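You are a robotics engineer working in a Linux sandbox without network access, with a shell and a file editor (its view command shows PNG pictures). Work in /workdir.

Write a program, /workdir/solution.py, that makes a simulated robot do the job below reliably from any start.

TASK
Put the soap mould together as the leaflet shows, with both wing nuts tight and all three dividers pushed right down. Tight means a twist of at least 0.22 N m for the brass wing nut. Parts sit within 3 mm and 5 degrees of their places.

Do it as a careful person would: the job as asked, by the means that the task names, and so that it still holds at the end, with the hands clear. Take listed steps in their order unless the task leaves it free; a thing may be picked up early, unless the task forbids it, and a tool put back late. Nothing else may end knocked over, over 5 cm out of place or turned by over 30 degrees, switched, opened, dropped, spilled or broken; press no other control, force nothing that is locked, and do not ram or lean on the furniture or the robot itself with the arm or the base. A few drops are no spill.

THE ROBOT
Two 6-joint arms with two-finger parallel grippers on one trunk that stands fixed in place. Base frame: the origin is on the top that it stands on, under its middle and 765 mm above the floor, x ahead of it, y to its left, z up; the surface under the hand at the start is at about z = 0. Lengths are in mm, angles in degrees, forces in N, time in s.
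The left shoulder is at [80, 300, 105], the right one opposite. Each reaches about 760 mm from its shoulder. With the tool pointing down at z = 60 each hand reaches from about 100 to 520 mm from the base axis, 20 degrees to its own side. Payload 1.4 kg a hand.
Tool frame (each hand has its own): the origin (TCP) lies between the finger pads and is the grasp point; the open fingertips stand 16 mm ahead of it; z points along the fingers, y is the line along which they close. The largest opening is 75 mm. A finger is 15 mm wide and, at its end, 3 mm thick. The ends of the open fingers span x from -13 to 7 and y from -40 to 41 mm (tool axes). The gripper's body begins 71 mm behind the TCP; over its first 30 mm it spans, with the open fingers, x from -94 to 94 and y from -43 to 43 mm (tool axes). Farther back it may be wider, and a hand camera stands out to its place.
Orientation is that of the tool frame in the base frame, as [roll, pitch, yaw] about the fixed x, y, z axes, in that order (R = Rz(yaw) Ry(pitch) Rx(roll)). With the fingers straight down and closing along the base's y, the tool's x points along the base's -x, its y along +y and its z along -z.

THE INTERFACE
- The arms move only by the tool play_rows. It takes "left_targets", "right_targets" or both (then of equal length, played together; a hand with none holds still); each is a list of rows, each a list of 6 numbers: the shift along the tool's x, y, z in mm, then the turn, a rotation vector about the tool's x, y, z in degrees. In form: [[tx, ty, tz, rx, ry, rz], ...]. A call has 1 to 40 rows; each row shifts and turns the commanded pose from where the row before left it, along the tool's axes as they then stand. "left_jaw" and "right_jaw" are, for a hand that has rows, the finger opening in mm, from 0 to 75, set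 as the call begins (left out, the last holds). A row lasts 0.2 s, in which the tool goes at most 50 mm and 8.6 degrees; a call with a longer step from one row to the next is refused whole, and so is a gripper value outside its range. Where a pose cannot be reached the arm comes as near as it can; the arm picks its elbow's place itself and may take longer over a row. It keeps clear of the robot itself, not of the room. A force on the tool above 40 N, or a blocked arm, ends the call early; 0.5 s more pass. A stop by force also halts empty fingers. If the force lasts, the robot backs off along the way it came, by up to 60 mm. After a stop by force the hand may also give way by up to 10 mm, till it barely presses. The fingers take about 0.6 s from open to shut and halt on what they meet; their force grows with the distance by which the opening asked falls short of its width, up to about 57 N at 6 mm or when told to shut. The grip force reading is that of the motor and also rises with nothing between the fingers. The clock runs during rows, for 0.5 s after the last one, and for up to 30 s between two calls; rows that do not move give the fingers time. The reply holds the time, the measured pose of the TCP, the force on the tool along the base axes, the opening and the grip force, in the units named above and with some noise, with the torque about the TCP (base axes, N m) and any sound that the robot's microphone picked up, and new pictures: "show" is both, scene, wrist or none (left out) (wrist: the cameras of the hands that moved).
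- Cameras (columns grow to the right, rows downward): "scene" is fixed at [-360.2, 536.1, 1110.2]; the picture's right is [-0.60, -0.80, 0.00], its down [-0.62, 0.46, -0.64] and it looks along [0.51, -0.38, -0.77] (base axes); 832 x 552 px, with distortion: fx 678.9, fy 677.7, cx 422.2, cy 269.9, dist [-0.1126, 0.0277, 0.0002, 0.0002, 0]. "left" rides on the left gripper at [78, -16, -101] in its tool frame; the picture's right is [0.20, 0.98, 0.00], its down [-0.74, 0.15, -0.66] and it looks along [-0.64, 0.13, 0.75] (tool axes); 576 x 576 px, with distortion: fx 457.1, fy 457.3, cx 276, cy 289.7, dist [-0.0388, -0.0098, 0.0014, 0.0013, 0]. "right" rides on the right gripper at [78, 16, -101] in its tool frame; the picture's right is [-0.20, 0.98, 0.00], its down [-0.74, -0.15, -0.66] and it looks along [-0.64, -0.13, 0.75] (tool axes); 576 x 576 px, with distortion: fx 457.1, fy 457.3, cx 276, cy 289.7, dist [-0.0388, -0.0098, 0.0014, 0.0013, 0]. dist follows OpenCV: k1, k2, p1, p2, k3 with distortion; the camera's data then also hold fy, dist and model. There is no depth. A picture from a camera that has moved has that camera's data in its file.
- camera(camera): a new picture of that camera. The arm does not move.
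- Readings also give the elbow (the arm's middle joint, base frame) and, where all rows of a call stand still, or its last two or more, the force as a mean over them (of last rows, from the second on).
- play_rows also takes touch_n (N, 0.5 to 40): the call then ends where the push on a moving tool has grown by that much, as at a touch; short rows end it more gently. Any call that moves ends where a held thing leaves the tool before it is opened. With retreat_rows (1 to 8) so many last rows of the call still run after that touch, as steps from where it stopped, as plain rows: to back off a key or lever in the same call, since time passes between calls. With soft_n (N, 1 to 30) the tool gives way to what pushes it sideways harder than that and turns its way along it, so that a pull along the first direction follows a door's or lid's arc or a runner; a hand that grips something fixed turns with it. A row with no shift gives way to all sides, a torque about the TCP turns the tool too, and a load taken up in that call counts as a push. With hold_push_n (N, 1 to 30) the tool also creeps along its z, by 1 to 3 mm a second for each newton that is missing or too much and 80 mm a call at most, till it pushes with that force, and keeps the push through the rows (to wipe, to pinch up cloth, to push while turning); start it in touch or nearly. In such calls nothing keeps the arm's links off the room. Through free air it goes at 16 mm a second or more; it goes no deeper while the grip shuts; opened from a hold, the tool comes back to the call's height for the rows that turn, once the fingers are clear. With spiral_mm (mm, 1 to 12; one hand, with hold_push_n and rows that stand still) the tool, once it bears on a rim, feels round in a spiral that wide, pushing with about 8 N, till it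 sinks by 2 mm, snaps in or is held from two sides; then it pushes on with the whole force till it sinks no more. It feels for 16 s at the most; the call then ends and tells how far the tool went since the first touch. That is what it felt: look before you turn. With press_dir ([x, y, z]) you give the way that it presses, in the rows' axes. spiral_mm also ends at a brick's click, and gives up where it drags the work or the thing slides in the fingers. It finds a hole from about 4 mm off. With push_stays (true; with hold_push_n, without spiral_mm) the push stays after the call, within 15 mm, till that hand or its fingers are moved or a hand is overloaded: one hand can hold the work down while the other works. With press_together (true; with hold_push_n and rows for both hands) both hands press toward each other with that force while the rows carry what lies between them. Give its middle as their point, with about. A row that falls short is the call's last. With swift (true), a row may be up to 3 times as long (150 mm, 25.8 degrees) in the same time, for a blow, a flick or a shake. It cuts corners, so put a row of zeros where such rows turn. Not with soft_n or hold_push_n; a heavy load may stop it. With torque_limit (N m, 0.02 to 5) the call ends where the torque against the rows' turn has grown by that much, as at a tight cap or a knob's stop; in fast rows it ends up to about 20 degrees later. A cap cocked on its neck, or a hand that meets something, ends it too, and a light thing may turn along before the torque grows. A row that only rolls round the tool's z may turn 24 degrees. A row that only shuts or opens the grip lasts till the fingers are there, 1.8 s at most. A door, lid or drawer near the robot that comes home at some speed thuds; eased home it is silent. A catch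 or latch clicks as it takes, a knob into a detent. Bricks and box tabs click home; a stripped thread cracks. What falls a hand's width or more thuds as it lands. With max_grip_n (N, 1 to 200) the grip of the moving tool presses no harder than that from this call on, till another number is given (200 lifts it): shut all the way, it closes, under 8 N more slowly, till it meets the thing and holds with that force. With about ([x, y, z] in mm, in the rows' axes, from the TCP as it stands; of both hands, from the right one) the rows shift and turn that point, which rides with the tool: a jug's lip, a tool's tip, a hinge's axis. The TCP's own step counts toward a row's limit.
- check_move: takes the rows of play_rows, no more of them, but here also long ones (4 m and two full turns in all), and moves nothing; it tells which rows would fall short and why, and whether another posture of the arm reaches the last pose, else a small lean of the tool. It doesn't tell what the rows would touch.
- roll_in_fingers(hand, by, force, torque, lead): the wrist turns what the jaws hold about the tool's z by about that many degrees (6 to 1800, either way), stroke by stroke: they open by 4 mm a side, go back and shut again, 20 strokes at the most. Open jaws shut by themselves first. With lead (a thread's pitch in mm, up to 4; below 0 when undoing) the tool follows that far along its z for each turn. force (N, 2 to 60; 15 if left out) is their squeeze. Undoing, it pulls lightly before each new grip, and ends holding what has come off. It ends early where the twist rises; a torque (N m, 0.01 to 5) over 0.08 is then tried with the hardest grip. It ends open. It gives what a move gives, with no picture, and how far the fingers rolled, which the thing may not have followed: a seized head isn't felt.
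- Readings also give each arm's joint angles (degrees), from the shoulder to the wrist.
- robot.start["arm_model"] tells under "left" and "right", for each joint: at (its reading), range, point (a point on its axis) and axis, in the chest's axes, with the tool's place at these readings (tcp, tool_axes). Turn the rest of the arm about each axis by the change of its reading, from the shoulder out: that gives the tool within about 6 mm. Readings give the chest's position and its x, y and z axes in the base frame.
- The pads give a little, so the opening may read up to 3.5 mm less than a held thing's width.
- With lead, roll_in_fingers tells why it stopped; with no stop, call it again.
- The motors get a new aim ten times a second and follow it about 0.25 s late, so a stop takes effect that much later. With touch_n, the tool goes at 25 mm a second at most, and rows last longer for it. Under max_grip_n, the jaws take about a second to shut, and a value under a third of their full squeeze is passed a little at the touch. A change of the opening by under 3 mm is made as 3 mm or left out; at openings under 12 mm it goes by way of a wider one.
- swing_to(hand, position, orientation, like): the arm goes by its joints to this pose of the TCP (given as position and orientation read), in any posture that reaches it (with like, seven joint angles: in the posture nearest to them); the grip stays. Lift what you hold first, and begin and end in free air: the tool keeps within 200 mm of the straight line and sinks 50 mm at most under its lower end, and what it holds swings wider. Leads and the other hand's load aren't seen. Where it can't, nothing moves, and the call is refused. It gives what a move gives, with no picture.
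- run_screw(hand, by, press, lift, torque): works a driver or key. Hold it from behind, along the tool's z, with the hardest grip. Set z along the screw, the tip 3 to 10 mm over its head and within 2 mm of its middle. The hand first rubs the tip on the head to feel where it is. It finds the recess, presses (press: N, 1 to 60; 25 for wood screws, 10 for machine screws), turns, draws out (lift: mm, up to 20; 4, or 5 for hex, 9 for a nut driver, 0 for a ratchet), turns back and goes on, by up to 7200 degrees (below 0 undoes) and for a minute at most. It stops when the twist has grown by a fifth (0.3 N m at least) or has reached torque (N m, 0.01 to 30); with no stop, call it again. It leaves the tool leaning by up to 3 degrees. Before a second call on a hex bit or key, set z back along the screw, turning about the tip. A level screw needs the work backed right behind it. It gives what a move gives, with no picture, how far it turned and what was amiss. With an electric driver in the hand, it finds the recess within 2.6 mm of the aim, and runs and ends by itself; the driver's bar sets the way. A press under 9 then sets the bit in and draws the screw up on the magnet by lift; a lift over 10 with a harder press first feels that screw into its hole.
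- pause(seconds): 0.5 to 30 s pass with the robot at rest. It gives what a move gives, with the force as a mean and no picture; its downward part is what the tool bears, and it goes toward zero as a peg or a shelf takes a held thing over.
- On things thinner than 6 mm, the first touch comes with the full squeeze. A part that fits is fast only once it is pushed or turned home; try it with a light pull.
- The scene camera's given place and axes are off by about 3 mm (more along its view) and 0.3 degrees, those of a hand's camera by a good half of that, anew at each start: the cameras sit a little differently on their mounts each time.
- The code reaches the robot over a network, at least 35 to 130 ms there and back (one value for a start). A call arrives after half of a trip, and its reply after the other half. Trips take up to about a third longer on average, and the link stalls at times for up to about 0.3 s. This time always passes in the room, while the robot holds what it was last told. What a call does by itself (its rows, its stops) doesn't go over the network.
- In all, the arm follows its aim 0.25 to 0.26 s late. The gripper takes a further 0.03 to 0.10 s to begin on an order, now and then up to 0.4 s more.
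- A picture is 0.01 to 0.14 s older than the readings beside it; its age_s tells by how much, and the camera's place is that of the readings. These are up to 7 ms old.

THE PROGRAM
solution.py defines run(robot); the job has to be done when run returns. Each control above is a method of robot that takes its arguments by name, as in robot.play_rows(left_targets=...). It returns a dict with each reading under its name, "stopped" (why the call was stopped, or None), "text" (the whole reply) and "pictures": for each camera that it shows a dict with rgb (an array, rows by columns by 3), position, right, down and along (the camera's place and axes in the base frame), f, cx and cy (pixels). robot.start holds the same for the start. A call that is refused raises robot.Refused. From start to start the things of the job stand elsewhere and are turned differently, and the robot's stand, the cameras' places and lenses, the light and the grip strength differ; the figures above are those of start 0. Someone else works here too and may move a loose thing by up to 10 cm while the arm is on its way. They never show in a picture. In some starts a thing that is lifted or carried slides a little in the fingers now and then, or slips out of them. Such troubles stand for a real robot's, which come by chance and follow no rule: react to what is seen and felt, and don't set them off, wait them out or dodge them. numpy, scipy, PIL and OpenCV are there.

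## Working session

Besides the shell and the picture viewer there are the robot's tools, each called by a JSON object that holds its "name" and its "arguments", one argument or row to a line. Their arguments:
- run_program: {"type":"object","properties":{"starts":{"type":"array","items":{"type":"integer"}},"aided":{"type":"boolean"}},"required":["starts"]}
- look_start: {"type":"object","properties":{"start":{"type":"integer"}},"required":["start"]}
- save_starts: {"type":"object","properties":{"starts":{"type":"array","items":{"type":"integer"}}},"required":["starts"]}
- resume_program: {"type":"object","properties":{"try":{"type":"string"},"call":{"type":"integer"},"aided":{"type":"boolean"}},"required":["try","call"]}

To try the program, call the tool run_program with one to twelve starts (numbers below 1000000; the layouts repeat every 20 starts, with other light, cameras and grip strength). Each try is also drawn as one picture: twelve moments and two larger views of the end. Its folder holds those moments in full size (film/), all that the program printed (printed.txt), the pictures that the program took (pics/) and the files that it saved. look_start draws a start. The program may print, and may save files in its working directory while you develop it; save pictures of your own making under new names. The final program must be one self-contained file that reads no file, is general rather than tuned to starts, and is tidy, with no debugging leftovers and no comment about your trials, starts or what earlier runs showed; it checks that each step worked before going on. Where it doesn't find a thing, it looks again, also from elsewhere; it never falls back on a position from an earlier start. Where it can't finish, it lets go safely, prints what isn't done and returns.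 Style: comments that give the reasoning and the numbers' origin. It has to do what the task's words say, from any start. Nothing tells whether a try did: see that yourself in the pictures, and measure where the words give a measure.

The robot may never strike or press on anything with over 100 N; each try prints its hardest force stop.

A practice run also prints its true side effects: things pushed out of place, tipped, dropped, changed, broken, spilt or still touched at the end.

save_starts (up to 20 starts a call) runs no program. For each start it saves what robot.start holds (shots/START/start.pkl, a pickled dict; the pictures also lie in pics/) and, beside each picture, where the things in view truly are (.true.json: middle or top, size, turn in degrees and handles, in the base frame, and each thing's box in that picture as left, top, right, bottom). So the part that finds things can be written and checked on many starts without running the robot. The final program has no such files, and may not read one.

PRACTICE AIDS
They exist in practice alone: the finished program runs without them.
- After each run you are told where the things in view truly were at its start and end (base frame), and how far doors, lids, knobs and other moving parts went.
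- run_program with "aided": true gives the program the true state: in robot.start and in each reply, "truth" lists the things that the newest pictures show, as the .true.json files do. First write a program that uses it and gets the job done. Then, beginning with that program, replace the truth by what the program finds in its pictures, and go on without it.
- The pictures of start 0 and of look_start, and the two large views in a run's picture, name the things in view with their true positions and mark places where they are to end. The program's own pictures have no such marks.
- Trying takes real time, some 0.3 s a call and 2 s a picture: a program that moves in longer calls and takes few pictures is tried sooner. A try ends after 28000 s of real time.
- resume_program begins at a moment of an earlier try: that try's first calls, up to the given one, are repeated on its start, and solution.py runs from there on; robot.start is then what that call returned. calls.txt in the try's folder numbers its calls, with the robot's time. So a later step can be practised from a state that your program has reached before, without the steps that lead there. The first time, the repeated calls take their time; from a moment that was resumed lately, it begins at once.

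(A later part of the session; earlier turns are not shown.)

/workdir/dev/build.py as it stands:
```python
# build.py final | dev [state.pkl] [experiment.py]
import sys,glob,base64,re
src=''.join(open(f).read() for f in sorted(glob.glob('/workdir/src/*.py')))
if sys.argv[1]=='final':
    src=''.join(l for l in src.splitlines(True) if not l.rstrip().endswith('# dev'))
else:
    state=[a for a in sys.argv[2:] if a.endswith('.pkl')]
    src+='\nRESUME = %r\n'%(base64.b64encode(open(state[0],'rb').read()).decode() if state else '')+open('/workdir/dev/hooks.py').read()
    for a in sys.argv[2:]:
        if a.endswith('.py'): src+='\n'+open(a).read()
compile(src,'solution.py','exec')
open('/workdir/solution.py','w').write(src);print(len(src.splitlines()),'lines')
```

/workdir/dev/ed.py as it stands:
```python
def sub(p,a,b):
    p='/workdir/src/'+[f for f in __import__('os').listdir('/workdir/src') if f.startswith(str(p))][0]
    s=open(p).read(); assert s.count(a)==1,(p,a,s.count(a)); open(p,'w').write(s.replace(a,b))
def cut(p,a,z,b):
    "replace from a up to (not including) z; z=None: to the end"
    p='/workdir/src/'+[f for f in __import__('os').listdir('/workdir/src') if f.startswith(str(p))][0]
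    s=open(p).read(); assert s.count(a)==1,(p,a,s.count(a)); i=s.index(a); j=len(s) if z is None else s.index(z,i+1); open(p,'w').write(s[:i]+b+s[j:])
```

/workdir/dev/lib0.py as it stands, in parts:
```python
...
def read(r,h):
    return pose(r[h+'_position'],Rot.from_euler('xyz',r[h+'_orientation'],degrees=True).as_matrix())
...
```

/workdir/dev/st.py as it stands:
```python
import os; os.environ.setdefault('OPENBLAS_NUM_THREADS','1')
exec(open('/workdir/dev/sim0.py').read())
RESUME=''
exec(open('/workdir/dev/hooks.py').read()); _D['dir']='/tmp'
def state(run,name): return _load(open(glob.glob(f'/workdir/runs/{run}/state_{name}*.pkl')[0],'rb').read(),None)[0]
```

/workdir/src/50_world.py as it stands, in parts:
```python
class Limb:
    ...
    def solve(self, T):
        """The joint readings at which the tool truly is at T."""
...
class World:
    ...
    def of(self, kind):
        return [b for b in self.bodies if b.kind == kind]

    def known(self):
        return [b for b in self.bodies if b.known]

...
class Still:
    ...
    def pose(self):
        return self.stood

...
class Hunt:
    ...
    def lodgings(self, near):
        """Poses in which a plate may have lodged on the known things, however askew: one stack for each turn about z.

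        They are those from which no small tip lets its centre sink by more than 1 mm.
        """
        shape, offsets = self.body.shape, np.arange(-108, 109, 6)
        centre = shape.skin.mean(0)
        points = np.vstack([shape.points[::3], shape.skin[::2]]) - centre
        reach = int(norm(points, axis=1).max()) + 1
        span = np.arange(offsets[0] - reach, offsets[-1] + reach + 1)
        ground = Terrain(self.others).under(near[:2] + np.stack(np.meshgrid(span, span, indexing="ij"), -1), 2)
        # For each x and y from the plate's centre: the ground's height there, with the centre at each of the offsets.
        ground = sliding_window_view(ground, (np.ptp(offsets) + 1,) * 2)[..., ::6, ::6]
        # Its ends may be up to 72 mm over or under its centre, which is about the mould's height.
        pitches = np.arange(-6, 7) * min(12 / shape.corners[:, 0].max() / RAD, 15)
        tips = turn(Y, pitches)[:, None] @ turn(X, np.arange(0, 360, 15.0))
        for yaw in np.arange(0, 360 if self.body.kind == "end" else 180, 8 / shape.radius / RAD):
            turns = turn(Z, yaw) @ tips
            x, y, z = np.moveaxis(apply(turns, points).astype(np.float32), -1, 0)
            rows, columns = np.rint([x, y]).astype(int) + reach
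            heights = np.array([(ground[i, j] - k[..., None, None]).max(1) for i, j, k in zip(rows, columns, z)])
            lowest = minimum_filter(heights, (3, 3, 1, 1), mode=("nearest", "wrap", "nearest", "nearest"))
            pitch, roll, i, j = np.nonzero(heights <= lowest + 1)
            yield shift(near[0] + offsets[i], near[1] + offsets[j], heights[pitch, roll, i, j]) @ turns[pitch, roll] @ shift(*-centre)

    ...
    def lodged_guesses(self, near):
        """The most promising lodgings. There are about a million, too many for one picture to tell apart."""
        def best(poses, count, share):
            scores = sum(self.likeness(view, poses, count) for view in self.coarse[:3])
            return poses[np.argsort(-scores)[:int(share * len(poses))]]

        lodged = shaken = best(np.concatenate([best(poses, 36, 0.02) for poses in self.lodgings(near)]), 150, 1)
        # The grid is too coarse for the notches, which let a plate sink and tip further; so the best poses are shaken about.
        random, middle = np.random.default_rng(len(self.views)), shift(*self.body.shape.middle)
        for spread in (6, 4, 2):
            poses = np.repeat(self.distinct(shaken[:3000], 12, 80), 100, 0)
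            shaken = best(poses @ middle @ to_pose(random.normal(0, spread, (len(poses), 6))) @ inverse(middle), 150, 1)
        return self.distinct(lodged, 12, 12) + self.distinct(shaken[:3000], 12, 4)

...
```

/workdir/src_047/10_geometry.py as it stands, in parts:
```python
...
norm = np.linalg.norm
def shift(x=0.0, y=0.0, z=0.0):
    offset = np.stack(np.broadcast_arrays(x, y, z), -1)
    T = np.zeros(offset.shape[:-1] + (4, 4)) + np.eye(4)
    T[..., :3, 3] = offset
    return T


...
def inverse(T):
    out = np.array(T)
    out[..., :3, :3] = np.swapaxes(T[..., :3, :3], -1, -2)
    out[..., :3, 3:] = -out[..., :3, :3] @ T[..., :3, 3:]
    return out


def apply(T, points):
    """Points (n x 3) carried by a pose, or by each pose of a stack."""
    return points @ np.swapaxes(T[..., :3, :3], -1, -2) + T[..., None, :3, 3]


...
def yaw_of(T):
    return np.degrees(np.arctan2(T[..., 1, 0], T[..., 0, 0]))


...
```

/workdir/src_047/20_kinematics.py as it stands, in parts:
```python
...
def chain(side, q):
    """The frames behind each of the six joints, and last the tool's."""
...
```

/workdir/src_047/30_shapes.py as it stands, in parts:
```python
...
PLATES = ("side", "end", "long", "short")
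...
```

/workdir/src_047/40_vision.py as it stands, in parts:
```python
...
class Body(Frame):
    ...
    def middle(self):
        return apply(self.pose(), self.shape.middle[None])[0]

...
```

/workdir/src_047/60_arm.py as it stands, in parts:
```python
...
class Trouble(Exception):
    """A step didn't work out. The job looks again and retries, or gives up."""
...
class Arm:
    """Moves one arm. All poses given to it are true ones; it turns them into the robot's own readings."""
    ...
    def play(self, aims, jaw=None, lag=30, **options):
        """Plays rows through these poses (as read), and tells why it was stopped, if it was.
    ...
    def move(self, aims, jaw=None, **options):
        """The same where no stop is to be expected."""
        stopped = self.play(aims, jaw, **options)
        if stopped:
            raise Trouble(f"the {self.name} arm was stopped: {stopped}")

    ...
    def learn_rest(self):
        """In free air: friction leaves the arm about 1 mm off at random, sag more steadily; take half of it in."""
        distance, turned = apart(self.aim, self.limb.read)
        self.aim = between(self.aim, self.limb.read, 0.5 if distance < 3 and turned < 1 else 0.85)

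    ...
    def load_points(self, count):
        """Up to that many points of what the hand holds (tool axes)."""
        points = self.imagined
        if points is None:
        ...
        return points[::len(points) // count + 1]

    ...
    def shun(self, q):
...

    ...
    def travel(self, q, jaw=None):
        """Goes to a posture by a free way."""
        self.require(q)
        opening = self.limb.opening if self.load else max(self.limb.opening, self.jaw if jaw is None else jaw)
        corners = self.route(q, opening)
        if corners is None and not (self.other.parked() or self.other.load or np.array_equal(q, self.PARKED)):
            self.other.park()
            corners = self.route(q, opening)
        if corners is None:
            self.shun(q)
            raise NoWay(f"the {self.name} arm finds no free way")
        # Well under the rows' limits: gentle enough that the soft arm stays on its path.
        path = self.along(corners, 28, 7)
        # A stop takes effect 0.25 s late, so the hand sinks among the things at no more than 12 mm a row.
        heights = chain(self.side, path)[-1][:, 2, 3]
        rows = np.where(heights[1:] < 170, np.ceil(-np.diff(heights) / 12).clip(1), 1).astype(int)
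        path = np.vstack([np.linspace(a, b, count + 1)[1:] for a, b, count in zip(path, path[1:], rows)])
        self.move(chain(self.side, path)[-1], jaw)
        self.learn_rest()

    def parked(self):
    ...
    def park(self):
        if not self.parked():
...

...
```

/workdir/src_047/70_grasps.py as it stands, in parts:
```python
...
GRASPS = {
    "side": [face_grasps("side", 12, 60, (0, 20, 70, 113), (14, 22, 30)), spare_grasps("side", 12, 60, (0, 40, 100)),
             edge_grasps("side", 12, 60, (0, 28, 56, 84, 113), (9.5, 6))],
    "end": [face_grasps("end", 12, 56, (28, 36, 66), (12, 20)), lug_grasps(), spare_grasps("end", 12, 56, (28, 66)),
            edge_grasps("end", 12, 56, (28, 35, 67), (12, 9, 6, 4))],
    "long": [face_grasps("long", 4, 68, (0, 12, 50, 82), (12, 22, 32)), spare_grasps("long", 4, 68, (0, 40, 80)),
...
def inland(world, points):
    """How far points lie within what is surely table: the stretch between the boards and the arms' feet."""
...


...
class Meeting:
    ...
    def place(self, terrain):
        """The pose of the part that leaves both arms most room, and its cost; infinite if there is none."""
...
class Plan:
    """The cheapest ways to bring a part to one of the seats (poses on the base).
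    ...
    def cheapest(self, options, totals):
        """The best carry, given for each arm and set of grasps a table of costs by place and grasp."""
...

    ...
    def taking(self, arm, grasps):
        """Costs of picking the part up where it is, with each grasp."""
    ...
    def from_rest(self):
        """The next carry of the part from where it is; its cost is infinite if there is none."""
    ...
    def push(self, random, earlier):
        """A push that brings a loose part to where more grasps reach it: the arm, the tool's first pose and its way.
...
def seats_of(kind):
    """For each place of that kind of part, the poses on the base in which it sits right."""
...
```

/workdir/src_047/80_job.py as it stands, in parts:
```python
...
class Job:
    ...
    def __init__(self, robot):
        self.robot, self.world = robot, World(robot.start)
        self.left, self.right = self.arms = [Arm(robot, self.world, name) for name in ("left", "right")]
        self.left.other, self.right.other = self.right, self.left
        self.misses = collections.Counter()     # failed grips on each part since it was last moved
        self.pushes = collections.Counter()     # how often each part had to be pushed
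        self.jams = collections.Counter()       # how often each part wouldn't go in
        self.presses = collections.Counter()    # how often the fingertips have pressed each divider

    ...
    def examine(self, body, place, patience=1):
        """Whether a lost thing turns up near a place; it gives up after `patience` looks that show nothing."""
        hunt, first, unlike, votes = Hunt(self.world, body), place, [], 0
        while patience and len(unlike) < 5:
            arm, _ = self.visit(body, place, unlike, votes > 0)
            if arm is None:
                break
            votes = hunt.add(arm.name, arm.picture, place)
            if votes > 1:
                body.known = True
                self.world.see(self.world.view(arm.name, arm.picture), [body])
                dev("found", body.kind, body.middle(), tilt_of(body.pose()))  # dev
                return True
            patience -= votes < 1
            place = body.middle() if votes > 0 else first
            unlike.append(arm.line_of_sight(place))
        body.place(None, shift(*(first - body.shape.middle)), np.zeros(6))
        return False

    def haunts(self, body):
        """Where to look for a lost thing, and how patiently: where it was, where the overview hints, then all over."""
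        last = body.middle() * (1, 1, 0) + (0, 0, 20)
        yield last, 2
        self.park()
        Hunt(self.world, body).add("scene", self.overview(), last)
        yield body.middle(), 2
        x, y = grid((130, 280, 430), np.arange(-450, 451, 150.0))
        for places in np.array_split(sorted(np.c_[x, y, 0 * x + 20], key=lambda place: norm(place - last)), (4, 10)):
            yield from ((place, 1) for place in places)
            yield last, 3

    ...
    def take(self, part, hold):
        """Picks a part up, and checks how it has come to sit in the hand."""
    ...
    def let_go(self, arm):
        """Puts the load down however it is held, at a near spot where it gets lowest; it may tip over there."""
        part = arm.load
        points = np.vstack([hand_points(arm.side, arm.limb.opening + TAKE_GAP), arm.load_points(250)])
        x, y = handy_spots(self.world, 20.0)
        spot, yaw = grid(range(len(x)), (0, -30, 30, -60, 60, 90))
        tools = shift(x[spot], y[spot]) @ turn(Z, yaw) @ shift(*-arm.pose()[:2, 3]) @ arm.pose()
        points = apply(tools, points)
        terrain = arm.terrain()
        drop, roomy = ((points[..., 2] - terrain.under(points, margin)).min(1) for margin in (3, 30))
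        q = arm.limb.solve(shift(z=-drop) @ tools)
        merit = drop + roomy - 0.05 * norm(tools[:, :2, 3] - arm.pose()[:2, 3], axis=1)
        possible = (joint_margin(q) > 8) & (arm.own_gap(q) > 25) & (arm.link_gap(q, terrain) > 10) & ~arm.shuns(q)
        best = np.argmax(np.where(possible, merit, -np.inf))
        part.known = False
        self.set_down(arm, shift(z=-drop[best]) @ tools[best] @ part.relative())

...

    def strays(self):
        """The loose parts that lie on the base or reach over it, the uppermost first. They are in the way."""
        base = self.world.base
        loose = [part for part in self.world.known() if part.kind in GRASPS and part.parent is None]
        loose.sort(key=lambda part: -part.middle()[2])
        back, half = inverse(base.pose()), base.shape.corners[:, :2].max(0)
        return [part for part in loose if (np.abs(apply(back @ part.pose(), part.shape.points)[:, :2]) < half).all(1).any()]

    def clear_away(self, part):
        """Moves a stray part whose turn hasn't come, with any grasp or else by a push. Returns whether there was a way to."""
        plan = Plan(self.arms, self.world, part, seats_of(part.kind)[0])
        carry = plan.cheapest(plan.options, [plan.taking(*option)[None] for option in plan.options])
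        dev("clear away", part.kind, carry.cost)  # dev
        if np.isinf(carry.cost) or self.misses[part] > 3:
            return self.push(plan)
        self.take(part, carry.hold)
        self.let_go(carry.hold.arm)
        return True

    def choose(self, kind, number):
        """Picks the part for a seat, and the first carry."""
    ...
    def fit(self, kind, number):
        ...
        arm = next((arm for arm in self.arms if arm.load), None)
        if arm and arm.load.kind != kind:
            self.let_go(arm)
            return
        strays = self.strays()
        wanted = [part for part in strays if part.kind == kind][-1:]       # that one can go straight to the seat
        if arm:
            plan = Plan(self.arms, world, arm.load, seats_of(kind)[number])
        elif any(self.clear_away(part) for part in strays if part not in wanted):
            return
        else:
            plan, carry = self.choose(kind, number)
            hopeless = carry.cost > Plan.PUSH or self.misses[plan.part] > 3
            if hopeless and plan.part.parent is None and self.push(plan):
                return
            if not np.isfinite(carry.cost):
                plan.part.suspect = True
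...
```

```bash
cd /workdir && python3 - <<'E'
exec(open('dev/ed.py').read())
sub(50,'''            pitch, roll, i, j = np.nonzero(heights <= lowest + 1)
''','''            steady = heights <= lowest + 1
            # If it fell upright, as it is carried, its notches may have caught: then it stays so, some 12 mm lower.
            steady[5:8, 0] = True
            heights[5:8, 0] = np.maximum(heights[5:8, 0] - 12, centre[2])
            pitch, roll, i, j = np.nonzero(steady)
''')
sub(50,'''        # The grid is too coarse for the notches, which let a plate sink and tip further; so the best poses are shaken about.
''','''        # They lie on a coarse grid, so the best ones are also shaken about, by ever fewer mm and degrees.
''')
E
python3 dev/build.py dev; (timeout 400 python3 dev/t67.py 123 > /tmp/a.txt 2>&1 & timeout 400 python3 dev/t70.py > /tmp/b.txt 2>&1; wait); grep -hv "  see" /tmp/a.txt /tmp/b.txt | cut -c1-220
```

```text
3140 lines
123 (260, -77, 93)
  find? end 1 [254.31 -42.32  29.73] 59.9154899970242 -1 [ 1.3   1.2  -0.9  -1.98 -2.93]
  votes -1 9s
  find? end 2 [278.4  -65.48  65.03] 56.91475379350749 -2 [ -9.53  -9.6   -9.97 -10.23 -10.48]
  find? end 2 [275.69 -56.56  74.26] 93.14456176012726 0 [12.96 12.67 10.46  6.73  4.34]
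  votes 0 46s
  find? end 3 [273.61 -58.79  76.47] 82.92627615992323 -1 [  2.34  -4.67  -7.44  -7.52 -15.66]
  find? end 3 [269.97 -79.61  92.93] 11.073053992321059 3 [96.33 45.58  7.11  0.23 -0.13]
  votes 1 55s
  find? end 4 [269.97 -79.62  92.93] 11.071278035601356 4 [144.41 142.38  57.68  -0.64 -13.78]
  votes 4 11s
  sinking 0.25274418323095915 [269.95 -79.7   92.87]
  cost 1.1565887689894296 29.5 False
  find? end 5 [269.94 -79.16  92.93] 11.347518885292187 5 [180.81]
5
[272.48 -66.1   64.84  -1.46 -11.28  12.96]
true [(np.float64(0.18), np.float64(0.17)), (np.float64(0.11), np.float64(0.14)), (np.float64(0.14), np.float64(0.16)), (np.float64(0.08), np.float64(0.05)), (np.float64(0.26), np.float64(0.23))]
13.69381046295166 1476709
[10.84 10.99 11.08 12.77 12.96 13.54 13.66 14.33]
[[ 0.    0.03  0.03  0.04 -0.05  0.02 -0.03  0.03]
 [ 0.03  0.04  0.1   0.04  0.04  0.02  0.07  0.01]
 [ 0.17  0.12  0.12  0.09  0.04  0.06  0.03  0.02]
 [-0.03 -0.01  0.04 -0.01  0.02  0.01  0.02 -0.01]
 [ 0.17 -0.02  0.01  0.    0.09  0.1  -0.05 -0.03]]
[0.13 0.14 0.17 0.08 0.17] [0.04 0.03 0.04 0.02 0.04]
[np.float64(0.021), np.float64(0.003), np.float64(0.0), np.float64(0.003), np.float64(0.159), np.float64(0.012), np.float64(0.015), np.float64(0.012)]
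0.018000001
0.024
0.048
0.038
0.076
```

```bash
cd /workdir && python3 - <<'E'
exec(open('dev/ed.py').read())
sub(80,'''        yield last, 2
        self.park()''','''        yield last, 3 if body.kind in PLATES else 2
        self.park()''')
sub(80,'''            if votes > 1:
                body.known = True''','''            # Out beyond the boards, the table's edge may pass for a plate in two pictures, so there it takes three.
            if votes > 1 + (body.kind in PLATES and inland(self.world, body.middle()) < -80):
                body.known = True''')
sub(80,'''        merit = drop + roomy - 0.05 * norm(tools[:, :2, 3] - arm.pose()[:2, 3], axis=1)
''','''        merit = drop + roomy - 0.05 * norm(tools[:, :2, 3] - arm.pose()[:2, 3], axis=1)
        merit -= 80 * self.over_base(apply(tools, arm.load_points(250)), 10)       # there it would be in the way
''')
cut(80,'    def strays(self):','    def clear_away','''    def over_base(self, points, margin=0):
        """Whether any of the points lies over the base, or within margin of its edge."""
        base = self.world.base
        return (np.abs(apply(inverse(base.pose()), points)[..., :2]) < base.shape.corners[:, :2].max(0) + margin).all(-1).any(-1)

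    def strays(self):
        """The loose parts that lie on the base or reach over it, the uppermost first. They are in the way."""
        loose = [part for part in self.world.known() if part.kind in GRASPS and part.parent is None]
        loose.sort(key=lambda part: -part.middle()[2])
        return [part for part in loose if self.over_base(apply(part.pose(), part.shape.points))]

''')
sub(80,'''        self.take(part, carry.hold)
        self.let_go(carry.hold.arm)
        return True
''','''        self.take(part, carry.hold)
        self.clearings[part] += 1
        self.let_go(carry.hold.arm)
        return True
''')
sub(80,'''for part in strays if part not in wanted):''','''for part in strays if part not in wanted and self.clearings[part] < 3):''')
sub(80,'''        self.jams = collections.Counter() ''','''        self.clearings = collections.Counter()  # how often each part was lifted out of the way
        self.jams = collections.Counter() ''')
sub(60,'''        self.move(chain(self.side, path)[-1], jaw)
        self.learn_rest()
''','''        if self.play(chain(self.side, path)[-1], jaw):
            self.shun(q)        # so that it doesn't run into the same thing again
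            raise Trouble(f"the {self.name} arm was stopped on its way")
        self.learn_rest()
''')
E
python3 dev/build.py dev
cat > dev/t71.py <<'E'
exec(open('/workdir/dev/st.py').read())
def dev(*a): print(*a,flush=True)
job=state('047_start82','188'); w=job.world
print([(p.kind,p.middle()) for p in job.strays()])
part=job.strays()[0]; plan=Plan(job.arms,w,part,seats_of(part.kind)[0]); carry=plan.cheapest(plan.options,[plan.taking(*o)[None] for o in plan.options])
arm=carry.hold.arm; arm.limb.joints.q=arm.limb.solve(shift(z=80)@part.pose()@carry.hold.grasp); arm.limb.opening=55
part.place(arm.limb.tool,inverse(carry.hold.grasp),np.zeros(6)); arm.load=part
job.set_down=lambda arm,place:(print('place',apply(place,part.shape.middle[None]),yaw_of(place),job.over_base(apply(place,part.shape.points))),part.place(None,place,np.zeros(6)))
job.let_go(arm); arm.load=None; part.known=True; arm.limb.joints.q=Arm.PARKED
for s in w.of('side'):
    plan=Plan(job.arms,w,s,seats_of('side')[0]); c=plan.from_rest(); print(s.middle(),c.cost, c.cost>Plan.PUSH and plan.push(job.left.random,0)[2])
E
export OPENBLAS_NUM_THREADS=1
(timeout 500 python3 dev/t71.py > /tmp/a.txt 2>&1; timeout 400 python3 dev/fake.py 14 drop end 55 150 > /tmp/c.txt 2>&1) & timeout 520 python3 dev/t67.py 115 117 121 82 > /tmp/b.txt 2>&1; wait; grep -hv "  see" /tmp/a.txt /tmp/b.txt | cut -c1-200; tail -4 /tmp/c.txt | cut -c1-200
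```

```text
3149 lines
[('end', array([339.22,   2.56,  48.87])), ('side', array([390.08,  54.29,  26.54])), ('side', array([110.19,  58.21,  16.76]))]
place [[147.12 -95.73  29.05]] -42.716481729631184 False
[110.19  58.21  16.76] 17.34105059006207 False
[390.08  54.29  26.54] 19.891475987386904 False
115 (451, -16, 53)
  find? short 1 [371.44 -68.01  31.31] 28.157580548940967 1 [ 3.42  0.94  0.15 -0.93 -1.67]
  votes 1 5s
  find? short 2 [485.12  -8.92  57.63] 3.346049281790634 -1 [ 0.44 -1.9  -2.82 -3.76 -5.56]
  find? short 2 [447.64 -15.46  52.89] 145.46355317193198 2 [18.83 10.76  8.73  7.66  7.36]
  votes 1 25s
  find? short 3 [447.71 -15.42  53.01] 145.138366211687 3 [22.27 16.05 14.6  14.3   8.38]
  votes 3 5s
  sinking 0.21941143811771724 [447.53 -15.3   52.95]
  cost 19.84138107455113 4 False
117 (425, -45, 44)
  find? short 1 [435.55 -59.23  35.72] 21.167731853160692 1 [12.13  3.69  2.03  1.58  1.42]
  votes 1 6s
  find? short 2 [439.08 -19.94  33.56] 7.837194597769878 0 [-1.44 -1.61 -5.49 -6.4  -6.91]
  find? short 2 [425.58 -40.17  44.5 ] 89.93481667845481 2 [38.08 37.37 36.37 36.18 35.99]
  votes 1 26s
  find? short 3 [425.6  -40.15  44.53] 89.8959400248968 3 [46.69 46.61 46.55 46.14 46.14]
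  votes 3 7s
  sinking -0.1349355535670469 [425.54 -39.13  44.52]
  cost 20.880367790530226 4 False
121 (410, 185, 53)
  find? side 1 [407.17 182.23  16.2 ] 109.54293072891343 -1 [10.66 10.38  9.76  4.8   3.45]
  votes -1 14s
  find? side 2 [420.06 187.58  19.62] 88.97636672292253 -2 [10.72  7.08  7.03  5.84  5.63]
  find? side 2 [419.88 183.96  53.95] 102.50375624869295 2 [72.43 71.99 71.94 45.9  45.42]
  votes 1 38s
  find? side 3 [419.78 184.24  52.4 ] 98.82920856511171 3 [118.34 118.33 118.23  94.65  93.46]
  votes 3 14s
  sinking 0.17265907897701283 [419.73 184.24  53.63]
  cost 21.95680135351865 60 False
82 (307, -57, 81)
  find? end 1 [306.18 -42.13  38.76] 95.99890166686305 1 [10.61  4.96  3.74  3.48  2.82]
  votes 1 9s
  find? end 2 [302.39 -55.16  62.49] 115.57919772792573 -2 [-2.7  -2.8  -3.4  -3.56 -4.37]
  find? end 2 [302.19 -61.59  77.67] 48.12773035361724 2 [79.33 43.02 40.4  16.37 12.42]
  votes 1 44s
  find? end 3 [302.2  -61.59  77.71] 48.12087762763518 3 [153.75 153.67 153.56  97.48  76.25]
  votes 3 11s
  sinking 4.584578892994784 [302.18 -62.03  77.86]
  cost 8.492322484844012 29.5 False
347 tight 0.02 (np.float64(108.99999999999983), np.float64(0.4479166666666572)) [289. 106.   0.   0.   0.  86.]
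463 tight 0.02 (np.float64(54.000000000000256), np.float64(0.6736111111111001)) [289. 106.   0.   0.   0.  86.]
The mould is together.
14 calls 660 open []  Lsi12 Lsi12 Ren30 Ren30 Ren56 Len30 Rnu45 Lnu45 Llo4 Rsh4 Lsh4 Rsh4 35s
```

```bash
cd /workdir && OPENBLAS_NUM_THREADS=1 timeout 300 python3 dev/fake.py 18 2>&1 | tail -2 | cut -c1-200; python3 dev/build.py final && cp solution.py dev/final_048.py && rm -rf src_048 && cp -r src src_048; python3 -m pyflakes solution.py 2>&1 | head; grep -nE "dev\(|checkpoint|# dev|truth|open\(|pickle|imwrite|traceback" solution.py; echo ---; grep -niE "(#|\"\"\").*\b(trial|earlier run|practice|start [0-9]|starts|showed|observed|tested|tries)\b" solution.py; echo ---; head -12 solution.py; awk 'length>140' solution.py | wc -l; python3 - <<'E'
import ast,re
s=open('/workdir/solution.py').read(); t=ast.parse(s)
names=[n.name for n in ast.walk(t) if isinstance(n,(ast.FunctionDef,ast.ClassDef))]
print('unused:',[n for n in names if len(re.findall(r'\b'+n+r'\b',s))<2 and not n.startswith('__')])
import importlib.util as u; sp=u.spec_from_file_location('s','/workdir/solution.py'); m=u.module_from_spec(sp); sp.loader.exec_module(m); print(m.run)
E
rm -rf __pycache__
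```

```text
The mould is together.
18 calls 633 open []  Lsi12 Lsi12 Ren30 Ren30 Len30 Lnu45 Rnu45 Lnu45 Llo4 Rsh4 Rsh4 31s
3022 lines
python3.13: No module named pyflakes
---
630:        self.suspect = False    # whether a picture showed its place plainly, and it wasn't there
1404:        """Goes straight to a pose; with `within`, it tries until it is that near (mm) or rests on something."""
---
"""Puts the soap mould together in the leaflet's order: sides, ends, wing nuts, long divider, short dividers.

The fits are far tighter than the arms' readings are true. So the program keeps a model of
both arms and of every thing (World) and corrects it by the edges in each picture. Each carry
is planned from that model (Plan), and each step is checked by a picture, by the fingers'
opening or by the wrist's torque. After any Trouble, the Job looks again and plans afresh.
"""

import collections
import contextlib
import functools
import itertools
0
unused: []
<function run at 0x7fa443eb63e0>
```

{"name": "run_program", "arguments": {
  "starts": [137,138,139,140,141,142,143,156,144,146,149,155],
  "aided": false
}}

```text
start 137: the program ran to its end; ended at 924 s after 651 calls; force stops 0; side effects: none; picture: runs/048_start137/film.png
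truly, at the start (base frame, mm): soap mould base middle [295.0, 23.0, 46.0], turned -84.0 degrees; soap mould side middle [295.0, 369.0, 38.0], turned 5.0 degrees; soap mould end middle [386.0, -188.0, 36.0], turned -84.0 degrees; short soap divider middle [300.0, -336.0, 42.0], turned 6.0 degrees; soap mould side middle [302.0, 299.0, 38.0], turned 5.0 degrees; soap mould end middle [392.0, -257.0, 36.0], turned -84.0 degrees; short soap divider middle [424.0, -324.0, 42.0], turned 6.0 degrees; long soap divider middle [308.0, 230.0, 42.0], turned 5.0 degrees; brass wing nut middle [203.0, -169.0, 17.0], turned -62.0 degrees; brass wing nut middle [244.0, -237.0, 17.0], turned -55.0 degrees; right soap mould parts board middle [352.0, -253.0, 12.0], turned -84.0 degrees; left soap mould parts board middle [301.0, 299.0, 12.0], turned -85.0 degrees; soap mould leaflet middle [567.0, 43.0, 133.0], turned -83.0 degrees
truly, at the end (base frame, mm): soap mould base middle [304.0, 24.0, 46.0], turned -89.0 degrees; soap mould side middle [253.0, 23.0, 46.0], turned -89.0 degrees; soap mould end middle [302.0, 136.0, 48.0], turned 91.0 degrees; short soap divider middle [305.0, -7.0, 54.0], turned 1.0 degrees; soap mould side middle [355.0, 25.0, 46.0], turned -89.0 degrees; soap mould end middle [306.0, -89.0, 48.0], turned -89.0 degrees; short soap divider middle [304.0, 54.0, 54.0], turned 1.0 degrees; long soap divider middle [305.0, 24.0, 54.0], turned -89.0 degrees; brass wing nut middle [303.0, 146.0, 87.0], turned 142.0 degrees; brass wing nut middle [306.0, -98.0, 87.0], turned -49.0 degrees; left soap mould parts board middle [301.0, 299.0, 12.0], turned -85.0 degrees; right soap mould parts board middle [352.0, -254.0, 12.0], turned -85.0 degrees; soap mould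 leaflet middle [567.0, 43.0, 133.0], turned -83.0 degrees
The mould is together.

start 138: the program ran to its end; ended at 1264 s after 898 calls; force stops 0; side effects: none; picture: runs/048_start138/film.png
truly, at the start (base frame, mm): soap mould base middle [305.0, 80.0, 46.0], turned -97.0 degrees; soap mould side middle [375.0, 424.0, 38.0], turned -7.0 degrees; soap mould end middle [349.0, -145.0, 36.0], turned -97.0 degrees; short soap divider middle [233.0, -272.0, 42.0], turned -7.0 degrees; soap mould side middle [367.0, 355.0, 38.0], turned -7.0 degrees; soap mould end middle [340.0, -215.0, 36.0], turned -97.0 degrees; short soap divider middle [357.0, -287.0, 42.0], turned -7.0 degrees; long soap divider middle [359.0, 285.0, 42.0], turned -7.0 degrees; brass wing nut middle [160.0, -108.0, 9.0], turned -96.0 degrees; brass wing nut middle [233.0, -166.0, 17.0], turned 101.0 degrees; left soap mould parts board middle [367.0, 355.0, 12.0], turned -97.0 degrees; right soap mould parts board middle [302.0, -202.0, 12.0], turned -97.0 degrees; soap mould leaflet middle [573.0, 48.0, 133.0], turned -96.0 degrees
truly, at the end (base frame, mm): soap mould base middle [304.0, 80.0, 46.0], turned -97.0 degrees; soap mould side middle [355.0, 74.0, 46.0], turned -97.0 degrees; soap mould end middle [291.0, -31.0, 48.0], turned -97.0 degrees; short soap divider middle [300.0, 49.0, 54.0], turned -7.0 degrees; soap mould side middle [254.0, 86.0, 46.0], turned -97.0 degrees; soap mould end middle [317.0, 192.0, 48.0], turned 83.0 degrees; short soap divider middle [308.0, 111.0, 54.0], turned -7.0 degrees; long soap divider middle [304.0, 80.0, 54.0], turned -97.0 degrees; brass wing nut middle [318.0, 202.0, 87.0], turned -75.0 degrees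; left soap mould parts board middle [367.0, 355.0, 12.0], turned -97.0 degrees; right soap mould parts board middle [302.0, -202.0, 12.0], turned -97.0 degrees; soap mould leaflet middle [573.0, 48.0, 133.0], turned -96.0 degrees
The mould is together.

start 139: the program ran to its end; ended at 1048 s after 727 calls; force stops 0; side effects: none; picture: runs/048_start139/film.png
truly, at the start (base frame, mm): soap mould base middle [286.0, 79.0, 46.0], turned -95.0 degrees; soap mould side middle [346.0, 417.0, 38.0], turned -4.0 degrees; soap mould end middle [336.0, -146.0, 36.0], turned -95.0 degrees; short soap divider middle [224.0, -276.0, 42.0], turned -5.0 degrees; soap mould side middle [341.0, 347.0, 38.0], turned -4.0 degrees; soap mould end middle [330.0, -215.0, 36.0], turned -95.0 degrees; short soap divider middle [349.0, -287.0, 42.0], turned -5.0 degrees; long soap divider middle [336.0, 277.0, 42.0], turned -4.0 degrees; brass wing nut middle [160.0, -139.0, 17.0], turned 161.0 degrees; brass wing nut middle [202.0, -210.0, 17.0], turned 11.0 degrees; left soap mould parts board middle [341.0, 347.0, 12.0], turned -94.0 degrees; right soap mould parts board middle [291.0, -203.0, 12.0], turned -95.0 degrees; soap mould leaflet middle [561.0, 51.0, 133.0], turned -93.0 degrees
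truly, at the end (base frame, mm): soap mould base middle [293.0, 78.0, 46.0], turned -97.0 degrees; soap mould side middle [343.0, 71.0, 46.0], turned -97.0 degrees; soap mould end middle [279.0, -34.0, 48.0], turned -97.0 degrees; short soap divider middle [288.0, 47.0, 54.0], turned 173.0 degrees; soap mould side middle [242.0, 84.0, 46.0], turned -97.0 degrees; soap mould end middle [306.0, 189.0, 48.0], turned 83.0 degrees; short soap divider middle [296.0, 108.0, 54.0], turned -7.0 degrees; long soap divider middle [292.0, 77.0, 54.0], turned -97.0 degrees; brass wing nut middle [277.0, -43.0, 87.0], turned 40.0 degrees; brass wing nut middle [308.0, 199.0, 87.0], turned 17.0 degrees; left soap mould parts board middle [341.0, 347.0, 12.0], turned -94.0 degrees; right soap mould parts board middle [291.0, -203.0, 12.0], turned -95.0 degrees; soap mould leaflet middle [561.0, 51.0, 133.0], turned -93.0 degrees
The mould is together.

start 140: the program ran to its end; ended at 955 s after 639 calls; force stops 0; side effects: none; picture: runs/048_start140/film.png
truly, at the start (base frame, mm): soap mould base middle [294.0, 11.0, 46.0], turned -87.0 degrees; soap mould side middle [306.0, 361.0, 38.0], turned 3.0 degrees; soap mould end middle [375.0, -204.0, 36.0], turned -87.0 degrees; short soap divider middle [282.0, -349.0, 42.0], turned 3.0 degrees; soap mould side middle [310.0, 292.0, 38.0], turned 3.0 degrees; soap mould end middle [378.0, -274.0, 36.0], turned -87.0 degrees; short soap divider middle [407.0, -342.0, 42.0], turned 3.0 degrees; long soap divider middle [313.0, 222.0, 42.0], turned 3.0 degrees; brass wing nut middle [224.0, -171.0, 16.0], turned 41.0 degrees; brass wing nut middle [235.0, -241.0, 17.0], turned -167.0 degrees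; right soap mould parts board middle [338.0, -268.0, 12.0], turned -87.0 degrees; left soap mould parts board middle [309.0, 292.0, 12.0], turned -87.0 degrees; soap mould leaflet middle [564.0, 24.0, 133.0], turned -86.0 degrees
truly, at the end (base frame, mm): soap mould base middle [291.0, 9.0, 46.0], turned -87.0 degrees; soap mould side middle [240.0, 6.0, 46.0], turned -87.0 degrees; soap mould end middle [284.0, 121.0, 48.0], turned 93.0 degrees; short soap divider middle [294.0, -22.0, 54.0], turned 3.0 degrees; soap mould side middle [342.0, 12.0, 46.0], turned -87.0 degrees; soap mould end middle [298.0, -103.0, 48.0], turned -87.0 degrees; short soap divider middle [290.0, 40.0, 54.0], turned 3.0 degrees; long soap divider middle [292.0, 9.0, 54.0], turned -86.0 degrees; brass wing nut middle [298.0, -113.0, 87.0], turned -13.0 degrees; brass wing nut middle [284.0, 131.0, 87.0], turned -150.0 degrees; left soap mould parts board middle [309.0, 292.0, 12.0], turned -87.0 degrees; right soap mould parts board middle [338.0, -268.0, 12.0], turned -87.0 degrees; soap mould leaflet middle [564.0, 24.0, 133.0], turned -86.0 degrees
The mould is together.

start 141: the program ran to its end; ended at 1222 s after 864 calls; force stops 0; side effects: none; picture: runs/048_start141/film.png
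truly, at the start (base frame, mm): soap mould base middle [318.0, 54.0, 46.0], turned -90.0 degrees; soap mould side middle [357.0, 398.0, 38.0], turned -1.0 degrees; soap mould end middle [387.0, -165.0, 36.0], turned -90.0 degrees; short soap divider middle [286.0, -305.0, 42.0], turned 0.0 degrees; soap mould side middle [356.0, 328.0, 38.0], turned -1.0 degrees; soap mould end middle [387.0, -235.0, 36.0], turned -90.0 degrees; short soap divider middle [411.0, -305.0, 42.0], turned 0.0 degrees; long soap divider middle [356.0, 258.0, 42.0], turned -1.0 degrees; brass wing nut middle [226.0, -175.0, 17.0], turned -88.0 degrees; brass wing nut middle [218.0, -264.0, 17.0], turned 167.0 degrees; left soap mould parts board middle [356.0, 328.0, 12.0], turned -91.0 degrees; right soap mould parts board middle [347.0, -227.0, 12.0], turned -90.0 degrees; soap mould leaflet middle [593.0, 45.0, 133.0], turned -90.0 degrees
truly, at the end (base frame, mm): soap mould base middle [321.0, 56.0, 46.0], turned -90.0 degrees; soap mould side middle [371.0, 56.0, 46.0], turned -90.0 degrees; soap mould end middle [320.0, 168.0, 48.0], turned 90.0 degrees; short soap divider middle [321.0, 24.0, 54.0], turned 1.0 degrees; soap mould side middle [269.0, 56.0, 46.0], turned -90.0 degrees; soap mould end middle [321.0, -56.0, 48.0], turned -90.0 degrees; short soap divider middle [320.0, 87.0, 54.0], turned 0.0 degrees; long soap divider middle [321.0, 56.0, 54.0], turned -90.0 degrees; brass wing nut middle [321.0, -66.0, 87.0], turned -71.0 degrees; brass wing nut middle [320.0, 179.0, 87.0], turned -132.0 degrees; left soap mould parts board middle [356.0, 328.0, 12.0], turned -91.0 degrees; right soap mould parts board middle [347.0, -227.0, 12.0], turned -90.0 degrees; soap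 mould leaflet middle [593.0, 45.0, 133.0], turned -90.0 degrees
The mould is together.

start 142: the program ran to its end; ended at 803 s after 587 calls; force stops 0; side effects: none; picture: runs/048_start142/film.png
truly, at the start (base frame, mm): soap mould base middle [308.0, 56.0, 46.0], turned -90.0 degrees; soap mould side middle [336.0, 406.0, 38.0], turned 0.0 degrees; soap mould end middle [373.0, -152.0, 36.0], turned -87.0 degrees; short soap divider middle [282.0, -297.0, 42.0], turned 3.0 degrees; soap mould side middle [336.0, 336.0, 38.0], turned 0.0 degrees; soap mould end middle [378.0, -222.0, 36.0], turned -87.0 degrees; short soap divider middle [407.0, -290.0, 42.0], turned 3.0 degrees; long soap divider middle [337.0, 266.0, 42.0], turned 0.0 degrees; brass wing nut middle [238.0, -157.0, 20.0], turned -87.0 degrees; brass wing nut middle [212.0, -254.0, 17.0], turned -36.0 degrees; left soap mould parts board middle [336.0, 336.0, 12.0], turned -90.0 degrees; right soap mould parts board middle [337.0, -216.0, 12.0], turned -87.0 degrees; soap mould leaflet middle [578.0, 57.0, 133.0], turned -89.0 degrees; nativity scene ground middle [331.0, 381.0, -209.0], turned 0.0 degrees
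truly, at the end (base frame, mm): soap mould base middle [311.0, 56.0, 46.0], turned -91.0 degrees; soap mould side middle [362.0, 55.0, 46.0], turned -91.0 degrees; soap mould end middle [311.0, -57.0, 48.0], turned -91.0 degrees; short soap divider middle [311.0, 24.0, 54.0], turned 0.0 degrees; soap mould side middle [260.0, 56.0, 46.0], turned -91.0 degrees; soap mould end middle [312.0, 168.0, 48.0], turned 89.0 degrees; short soap divider middle [312.0, 86.0, 54.0], turned 0.0 degrees; long soap divider middle [311.0, 55.0, 54.0], turned -90.0 degrees; brass wing nut middle [313.0, 178.0, 87.0], turned -69.0 degrees; left soap mould parts board middle [336.0, 336.0, 12.0], turned -90.0 degrees; right soap mould parts board middle [337.0, -215.0, 12.0], turned -87.0 degrees; soap mould leaflet middle [578.0, 57.0, 133.0], turned -89.0 degrees; nativity scene ground middle [331.0, 381.0, -209.0], turned 0.0 degrees
The mould is together.

start 143: the program ran to its end; ended at 1093 s after 758 calls; force stops 0; side effects: none; picture: runs/048_start143/film.png
truly, at the start (base frame, mm): soap mould base middle [266.0, 25.0, 46.0], turned -90.0 degrees; soap mould side middle [302.0, 372.0, 38.0], turned 1.0 degrees; soap mould end middle [335.0, -170.0, 36.0], turned -85.0 degrees; short soap divider middle [224.0, -333.0, 42.0], turned 0.0 degrees; soap mould side middle [304.0, 302.0, 38.0], turned 1.0 degrees; soap mould end middle [324.0, -264.0, 36.0], turned -90.0 degrees; short soap divider middle [349.0, -334.0, 42.0], turned 0.0 degrees; long soap divider middle [305.0, 232.0, 42.0], turned 1.0 degrees; brass wing nut middle [178.0, -157.0, 17.0], turned 118.0 degrees; brass wing nut middle [209.0, -283.0, 17.0], turned -95.0 degrees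; left soap mould parts board middle [303.0, 302.0, 12.0], turned -89.0 degrees; right soap mould parts board middle [285.0, -255.0, 12.0], turned -90.0 degrees; soap mould leaflet middle [549.0, 27.0, 133.0], turned -88.0 degrees
truly, at the end (base frame, mm): soap mould base middle [268.0, 25.0, 46.0], turned -90.0 degrees; soap mould side middle [319.0, 25.0, 46.0], turned -90.0 degrees; soap mould end middle [267.0, 137.0, 48.0], turned 90.0 degrees; short soap divider middle [268.0, -6.0, 54.0], turned -180.0 degrees; soap mould side middle [217.0, 24.0, 46.0], turned -90.0 degrees; soap mould end middle [268.0, -88.0, 48.0], turned -90.0 degrees; short soap divider middle [267.0, 56.0, 54.0], turned 0.0 degrees; long soap divider middle [268.0, 25.0, 54.0], turned -90.0 degrees; brass wing nut middle [268.0, -97.0, 87.0], turned 140.0 degrees; brass wing nut middle [268.0, 147.0, 87.0], turned -116.0 degrees; left soap mould parts board middle [303.0, 303.0, 12.0], turned -89.0 degrees; right soap mould parts board middle [285.0, -255.0, 12.0], turned -90.0 degrees; soap mould leaflet middle [549.0, 27.0, 133.0], turned -88.0 degrees
The mould is together.

start 156: the program ran to its end; ended at 983 s after 672 calls; force stops 0; side effects: none; picture: runs/048_start156/film.png
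truly, at the start (base frame, mm): soap mould base middle [267.0, 91.0, 46.0], turned -90.0 degrees; soap mould side middle [319.0, 433.0, 38.0], turned 0.0 degrees; soap mould end middle [337.0, -126.0, 36.0], turned -90.0 degrees; short soap divider middle [237.0, -266.0, 42.0], turned 0.0 degrees; soap mould side middle [318.0, 363.0, 38.0], turned 0.0 degrees; soap mould end middle [337.0, -196.0, 36.0], turned -90.0 degrees; short soap divider middle [362.0, -266.0, 42.0], turned 0.0 degrees; long soap divider middle [318.0, 293.0, 42.0], turned 0.0 degrees; brass wing nut middle [191.0, -98.0, 17.0], turned -100.0 degrees; brass wing nut middle [224.0, -175.0, 17.0], turned -99.0 degrees; left soap mould parts board middle [318.0, 363.0, 12.0], turned -90.0 degrees; right soap mould parts board middle [297.0, -188.0, 12.0], turned -90.0 degrees; soap mould leaflet middle [556.0, 81.0, 133.0], turned -89.0 degrees
truly, at the end (base frame, mm): soap mould base middle [270.0, 90.0, 46.0], turned -93.0 degrees; soap mould side middle [219.0, 93.0, 46.0], turned -93.0 degrees; soap mould end middle [276.0, 201.0, 48.0], turned 86.0 degrees; short soap divider middle [268.0, 58.0, 54.0], turned 177.0 degrees; soap mould side middle [321.0, 86.0, 46.0], turned -93.0 degrees; soap mould end middle [264.0, -23.0, 48.0], turned -94.0 degrees; short soap divider middle [272.0, 120.0, 54.0], turned -3.0 degrees; long soap divider middle [270.0, 89.0, 54.0], turned -93.0 degrees; brass wing nut middle [263.0, -32.0, 87.0], turned -76.0 degrees; brass wing nut middle [277.0, 212.0, 87.0], turned -142.0 degrees; left soap mould parts board middle [318.0, 363.0, 12.0], turned -90.0 degrees; right soap mould parts board middle [297.0, -188.0, 12.0], turned -90.0 degrees; soap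 mould leaflet middle [556.0, 81.0, 133.0], turned -89.0 degrees
The mould is together.

start 144: the program ran to its end; ended at 1014 s after 684 calls; force stops 0; side effects: none; picture: runs/048_start144/film.png
truly, at the start (base frame, mm): soap mould base middle [307.0, 28.0, 46.0], turned -94.0 degrees; soap mould side middle [364.0, 375.0, 38.0], turned -4.0 degrees; soap mould end middle [359.0, -195.0, 36.0], turned -94.0 degrees; short soap divider middle [249.0, -327.0, 42.0], turned -4.0 degrees; soap mould side middle [358.0, 305.0, 38.0], turned -4.0 degrees; soap mould end middle [354.0, -265.0, 36.0], turned -94.0 degrees; short soap divider middle [373.0, -336.0, 42.0], turned -4.0 degrees; long soap divider middle [353.0, 235.0, 42.0], turned -4.0 degrees; brass wing nut middle [211.0, -150.0, 17.0], turned -59.0 degrees; brass wing nut middle [197.0, -288.0, 17.0], turned -171.0 degrees; left soap mould parts board middle [358.0, 305.0, 12.0], turned -94.0 degrees; right soap mould parts board middle [315.0, -253.0, 12.0], turned -94.0 degrees; soap mould leaflet middle [576.0, 7.0, 133.0], turned -93.0 degrees
truly, at the end (base frame, mm): soap mould base middle [322.0, 17.0, 46.0], turned -98.0 degrees; soap mould side middle [272.0, 24.0, 46.0], turned -98.0 degrees; soap mould end middle [338.0, 128.0, 48.0], turned 82.0 degrees; short soap divider middle [318.0, -14.0, 54.0], turned 172.0 degrees; soap mould side middle [373.0, 10.0, 46.0], turned -98.0 degrees; soap mould end middle [307.0, -94.0, 48.0], turned -98.0 degrees; short soap divider middle [327.0, 48.0, 54.0], turned -8.0 degrees; long soap divider middle [323.0, 17.0, 54.0], turned -98.0 degrees; brass wing nut middle [340.0, 138.0, 87.0], turned -165.0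 degrees; brass wing nut middle [305.0, -103.0, 87.0], turned -59.0 degrees; left soap mould parts board middle [358.0, 305.0, 12.0], turned -94.0 degrees; right soap mould parts board middle [315.0, -254.0, 12.0], turned -94.0 degrees; soap mould leaflet middle [576.0, 7.0, 133.0], turned -93.0 degrees
The mould is together.

start 146: the program ran to its end; ended at 965 s after 672 calls; force stops 0; side effects: none; picture: runs/048_start146/film.png
truly, at the start (base frame, mm): soap mould base middle [251.0, 83.0, 46.0], turned -83.0 degrees; soap mould side middle [261.0, 432.0, 38.0], turned 2.0 degrees; soap mould end middle [319.0, -135.0, 36.0], turned -88.0 degrees; short soap divider middle [224.0, -278.0, 42.0], turned 2.0 degrees; soap mould side middle [263.0, 362.0, 38.0], turned 2.0 degrees; soap mould end middle [322.0, -205.0, 36.0], turned -88.0 degrees; short soap divider middle [349.0, -274.0, 42.0], turned 2.0 degrees; long soap divider middle [266.0, 292.0, 42.0], turned 2.0 degrees; brass wing nut middle [151.0, -113.0, 16.0], turned 103.0 degrees; brass wing nut middle [203.0, -198.0, 17.0], turned -62.0 degrees; left soap mould parts board middle [263.0, 362.0, 12.0], turned -88.0 degrees; right soap mould parts board middle [281.0, -198.0, 12.0], turned -88.0 degrees; soap mould leaflet middle [512.0, 90.0, 133.0], turned -87.0 degrees
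truly, at the end (base frame, mm): soap mould base middle [254.0, 82.0, 46.0], turned -85.0 degrees; soap mould side middle [305.0, 86.0, 46.0], turned -85.0 degrees; soap mould end middle [264.0, -30.0, 48.0], turned -85.0 degrees; short soap divider middle [256.0, 50.0, 54.0], turned -175.0 degrees; soap mould side middle [203.0, 77.0, 46.0], turned -85.0 degrees; soap mould end middle [244.0, 193.0, 48.0], turned 95.0 degrees; short soap divider middle [251.0, 112.0, 54.0], turned 5.0 degrees; long soap divider middle [254.0, 81.0, 54.0], turned -85.0 degrees; brass wing nut middle [243.0, 203.0, 87.0], turned 5.0 degrees; brass wing nut middle [265.0, -40.0, 87.0], turned -86.0 degrees; left soap mould parts board middle [263.0, 362.0, 12.0], turned -88.0 degrees; right soap mould parts board middle [281.0, -198.0, 12.0], turned -88.0 degrees; soap mould leaflet middle [512.0, 90.0, 133.0], turned -87.0 degrees
The mould is together.

start 149: the program ran to its end; ended at 614 s after 412 calls; force stops 0; side effects: none; picture: runs/048_start149/film.png
truly, at the start (base frame, mm): soap mould base middle [252.0, 104.0, 46.0], turned -93.0 degrees; soap mould side middle [298.0, 452.0, 38.0], turned -3.0 degrees; soap mould end middle [312.0, -118.0, 36.0], turned -93.0 degrees; soap mould side middle [295.0, 382.0, 38.0], turned -3.0 degrees; soap mould end middle [309.0, -188.0, 36.0], turned -93.0 degrees; short soap divider middle [330.0, -258.0, 42.0], turned -3.0 degrees; long soap divider middle [292.0, 312.0, 42.0], turned -3.0 degrees; brass wing nut middle [145.0, -70.0, 17.0], turned 160.0 degrees; brass wing nut middle [164.0, -201.0, 17.0], turned -179.0 degrees; left soap mould parts board middle [295.0, 382.0, 12.0], turned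 -93.0 degrees; right soap mould parts board middle [269.0, -177.0, 12.0], turned -93.0 degrees; soap mould leaflet middle [522.0, 91.0, 133.0], turned -92.0 degrees
truly, at the end (base frame, mm): soap mould base middle [266.0, 97.0, 46.0], turned -99.0 degrees; soap mould side middle [216.0, 104.0, 47.0], turned -99.0 degrees; soap mould end middle [247.0, -15.0, 48.0], turned -99.0 degrees; short soap divider middle [205.0, -253.0, 42.0], turned -3.0 degrees; soap mould side middle [316.0, 87.0, 48.0], turned -99.0 degrees; soap mould end middle [284.0, 207.0, 50.0], turned 80.0 degrees; short soap divider middle [330.0, -258.0, 42.0], turned -3.0 degrees; long soap divider middle [292.0, 312.0, 42.0], turned -3.0 degrees; brass wing nut middle [147.0, -71.0, 17.0], turned 160.0 degrees; brass wing nut middle [246.0, -24.0, 87.0], turned -27.0 degrees; left soap mould parts board middle [295.0, 382.0, 12.0], turned -93.0 degrees; right soap mould parts board middle [269.0, -177.0, 12.0], turned -93.0 degrees; soap mould leaflet middle [522.0, 91.0, 133.0], turned -92.0 degrees
Giving up: row 1 steps farther than a row can; nothing moved.
Not done: nut 1, nut 2, long 1, short 2, short 1.

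start 155: the program ran to its end; ended at 959 s after 687 calls; force stops 1, the hardest at 41 N; side effects: none; picture: runs/048_start155/film.png
truly, at the start (base frame, mm): soap mould base middle [295.0, 93.0, 46.0], turned -95.0 degrees; soap mould side middle [386.0, 433.0, 38.0], turned -7.0 degrees; soap mould end middle [345.0, -132.0, 36.0], turned -95.0 degrees; short soap divider middle [233.0, -262.0, 42.0], turned -5.0 degrees; soap mould side middle [378.0, 363.0, 38.0], turned -7.0 degrees; soap mould end middle [338.0, -201.0, 36.0], turned -95.0 degrees; short soap divider middle [357.0, -273.0, 42.0], turned -5.0 degrees; long soap divider middle [370.0, 294.0, 42.0], turned -7.0 degrees; brass wing nut middle [201.0, -92.0, 17.0], turned -153.0 degrees; brass wing nut middle [221.0, -197.0, 17.0], turned 15.0 degrees; left soap mould parts board middle [378.0, 363.0, 12.0], turned -97.0 degrees; right soap mould parts board middle [299.0, -189.0, 12.0], turned -95.0 degrees; soap mould leaflet middle [584.0, 57.0, 133.0], turned -96.0 degrees
truly, at the end (base frame, mm): soap mould base middle [295.0, 92.0, 46.0], turned -96.0 degrees; soap mould side middle [346.0, 86.0, 46.0], turned -96.0 degrees; soap mould end middle [284.0, -20.0, 48.0], turned -96.0 degrees; short soap divider middle [298.0, 122.0, 54.0], turned 174.0 degrees; soap mould side middle [244.0, 97.0, 46.0], turned -96.0 degrees; soap mould end middle [306.0, 203.0, 48.0], turned 84.0 degrees; short soap divider middle [291.0, 61.0, 54.0], turned -6.0 degrees; long soap divider middle [295.0, 91.0, 54.0], turned -96.0 degrees; brass wing nut middle [308.0, 213.0, 87.0], turned 169.0 degrees; brass wing nut middle [282.0, -30.0, 87.0], turned -63.0 degrees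; left soap mould parts board middle [378.0, 363.0, 12.0], turned -97.0 degrees; right soap mould parts board middle [299.0, -189.0, 12.0], turned -95.0 degrees; soap mould leaflet middle [584.0, 57.0, 133.0], turned -96.0 degrees
The mould is together.
```

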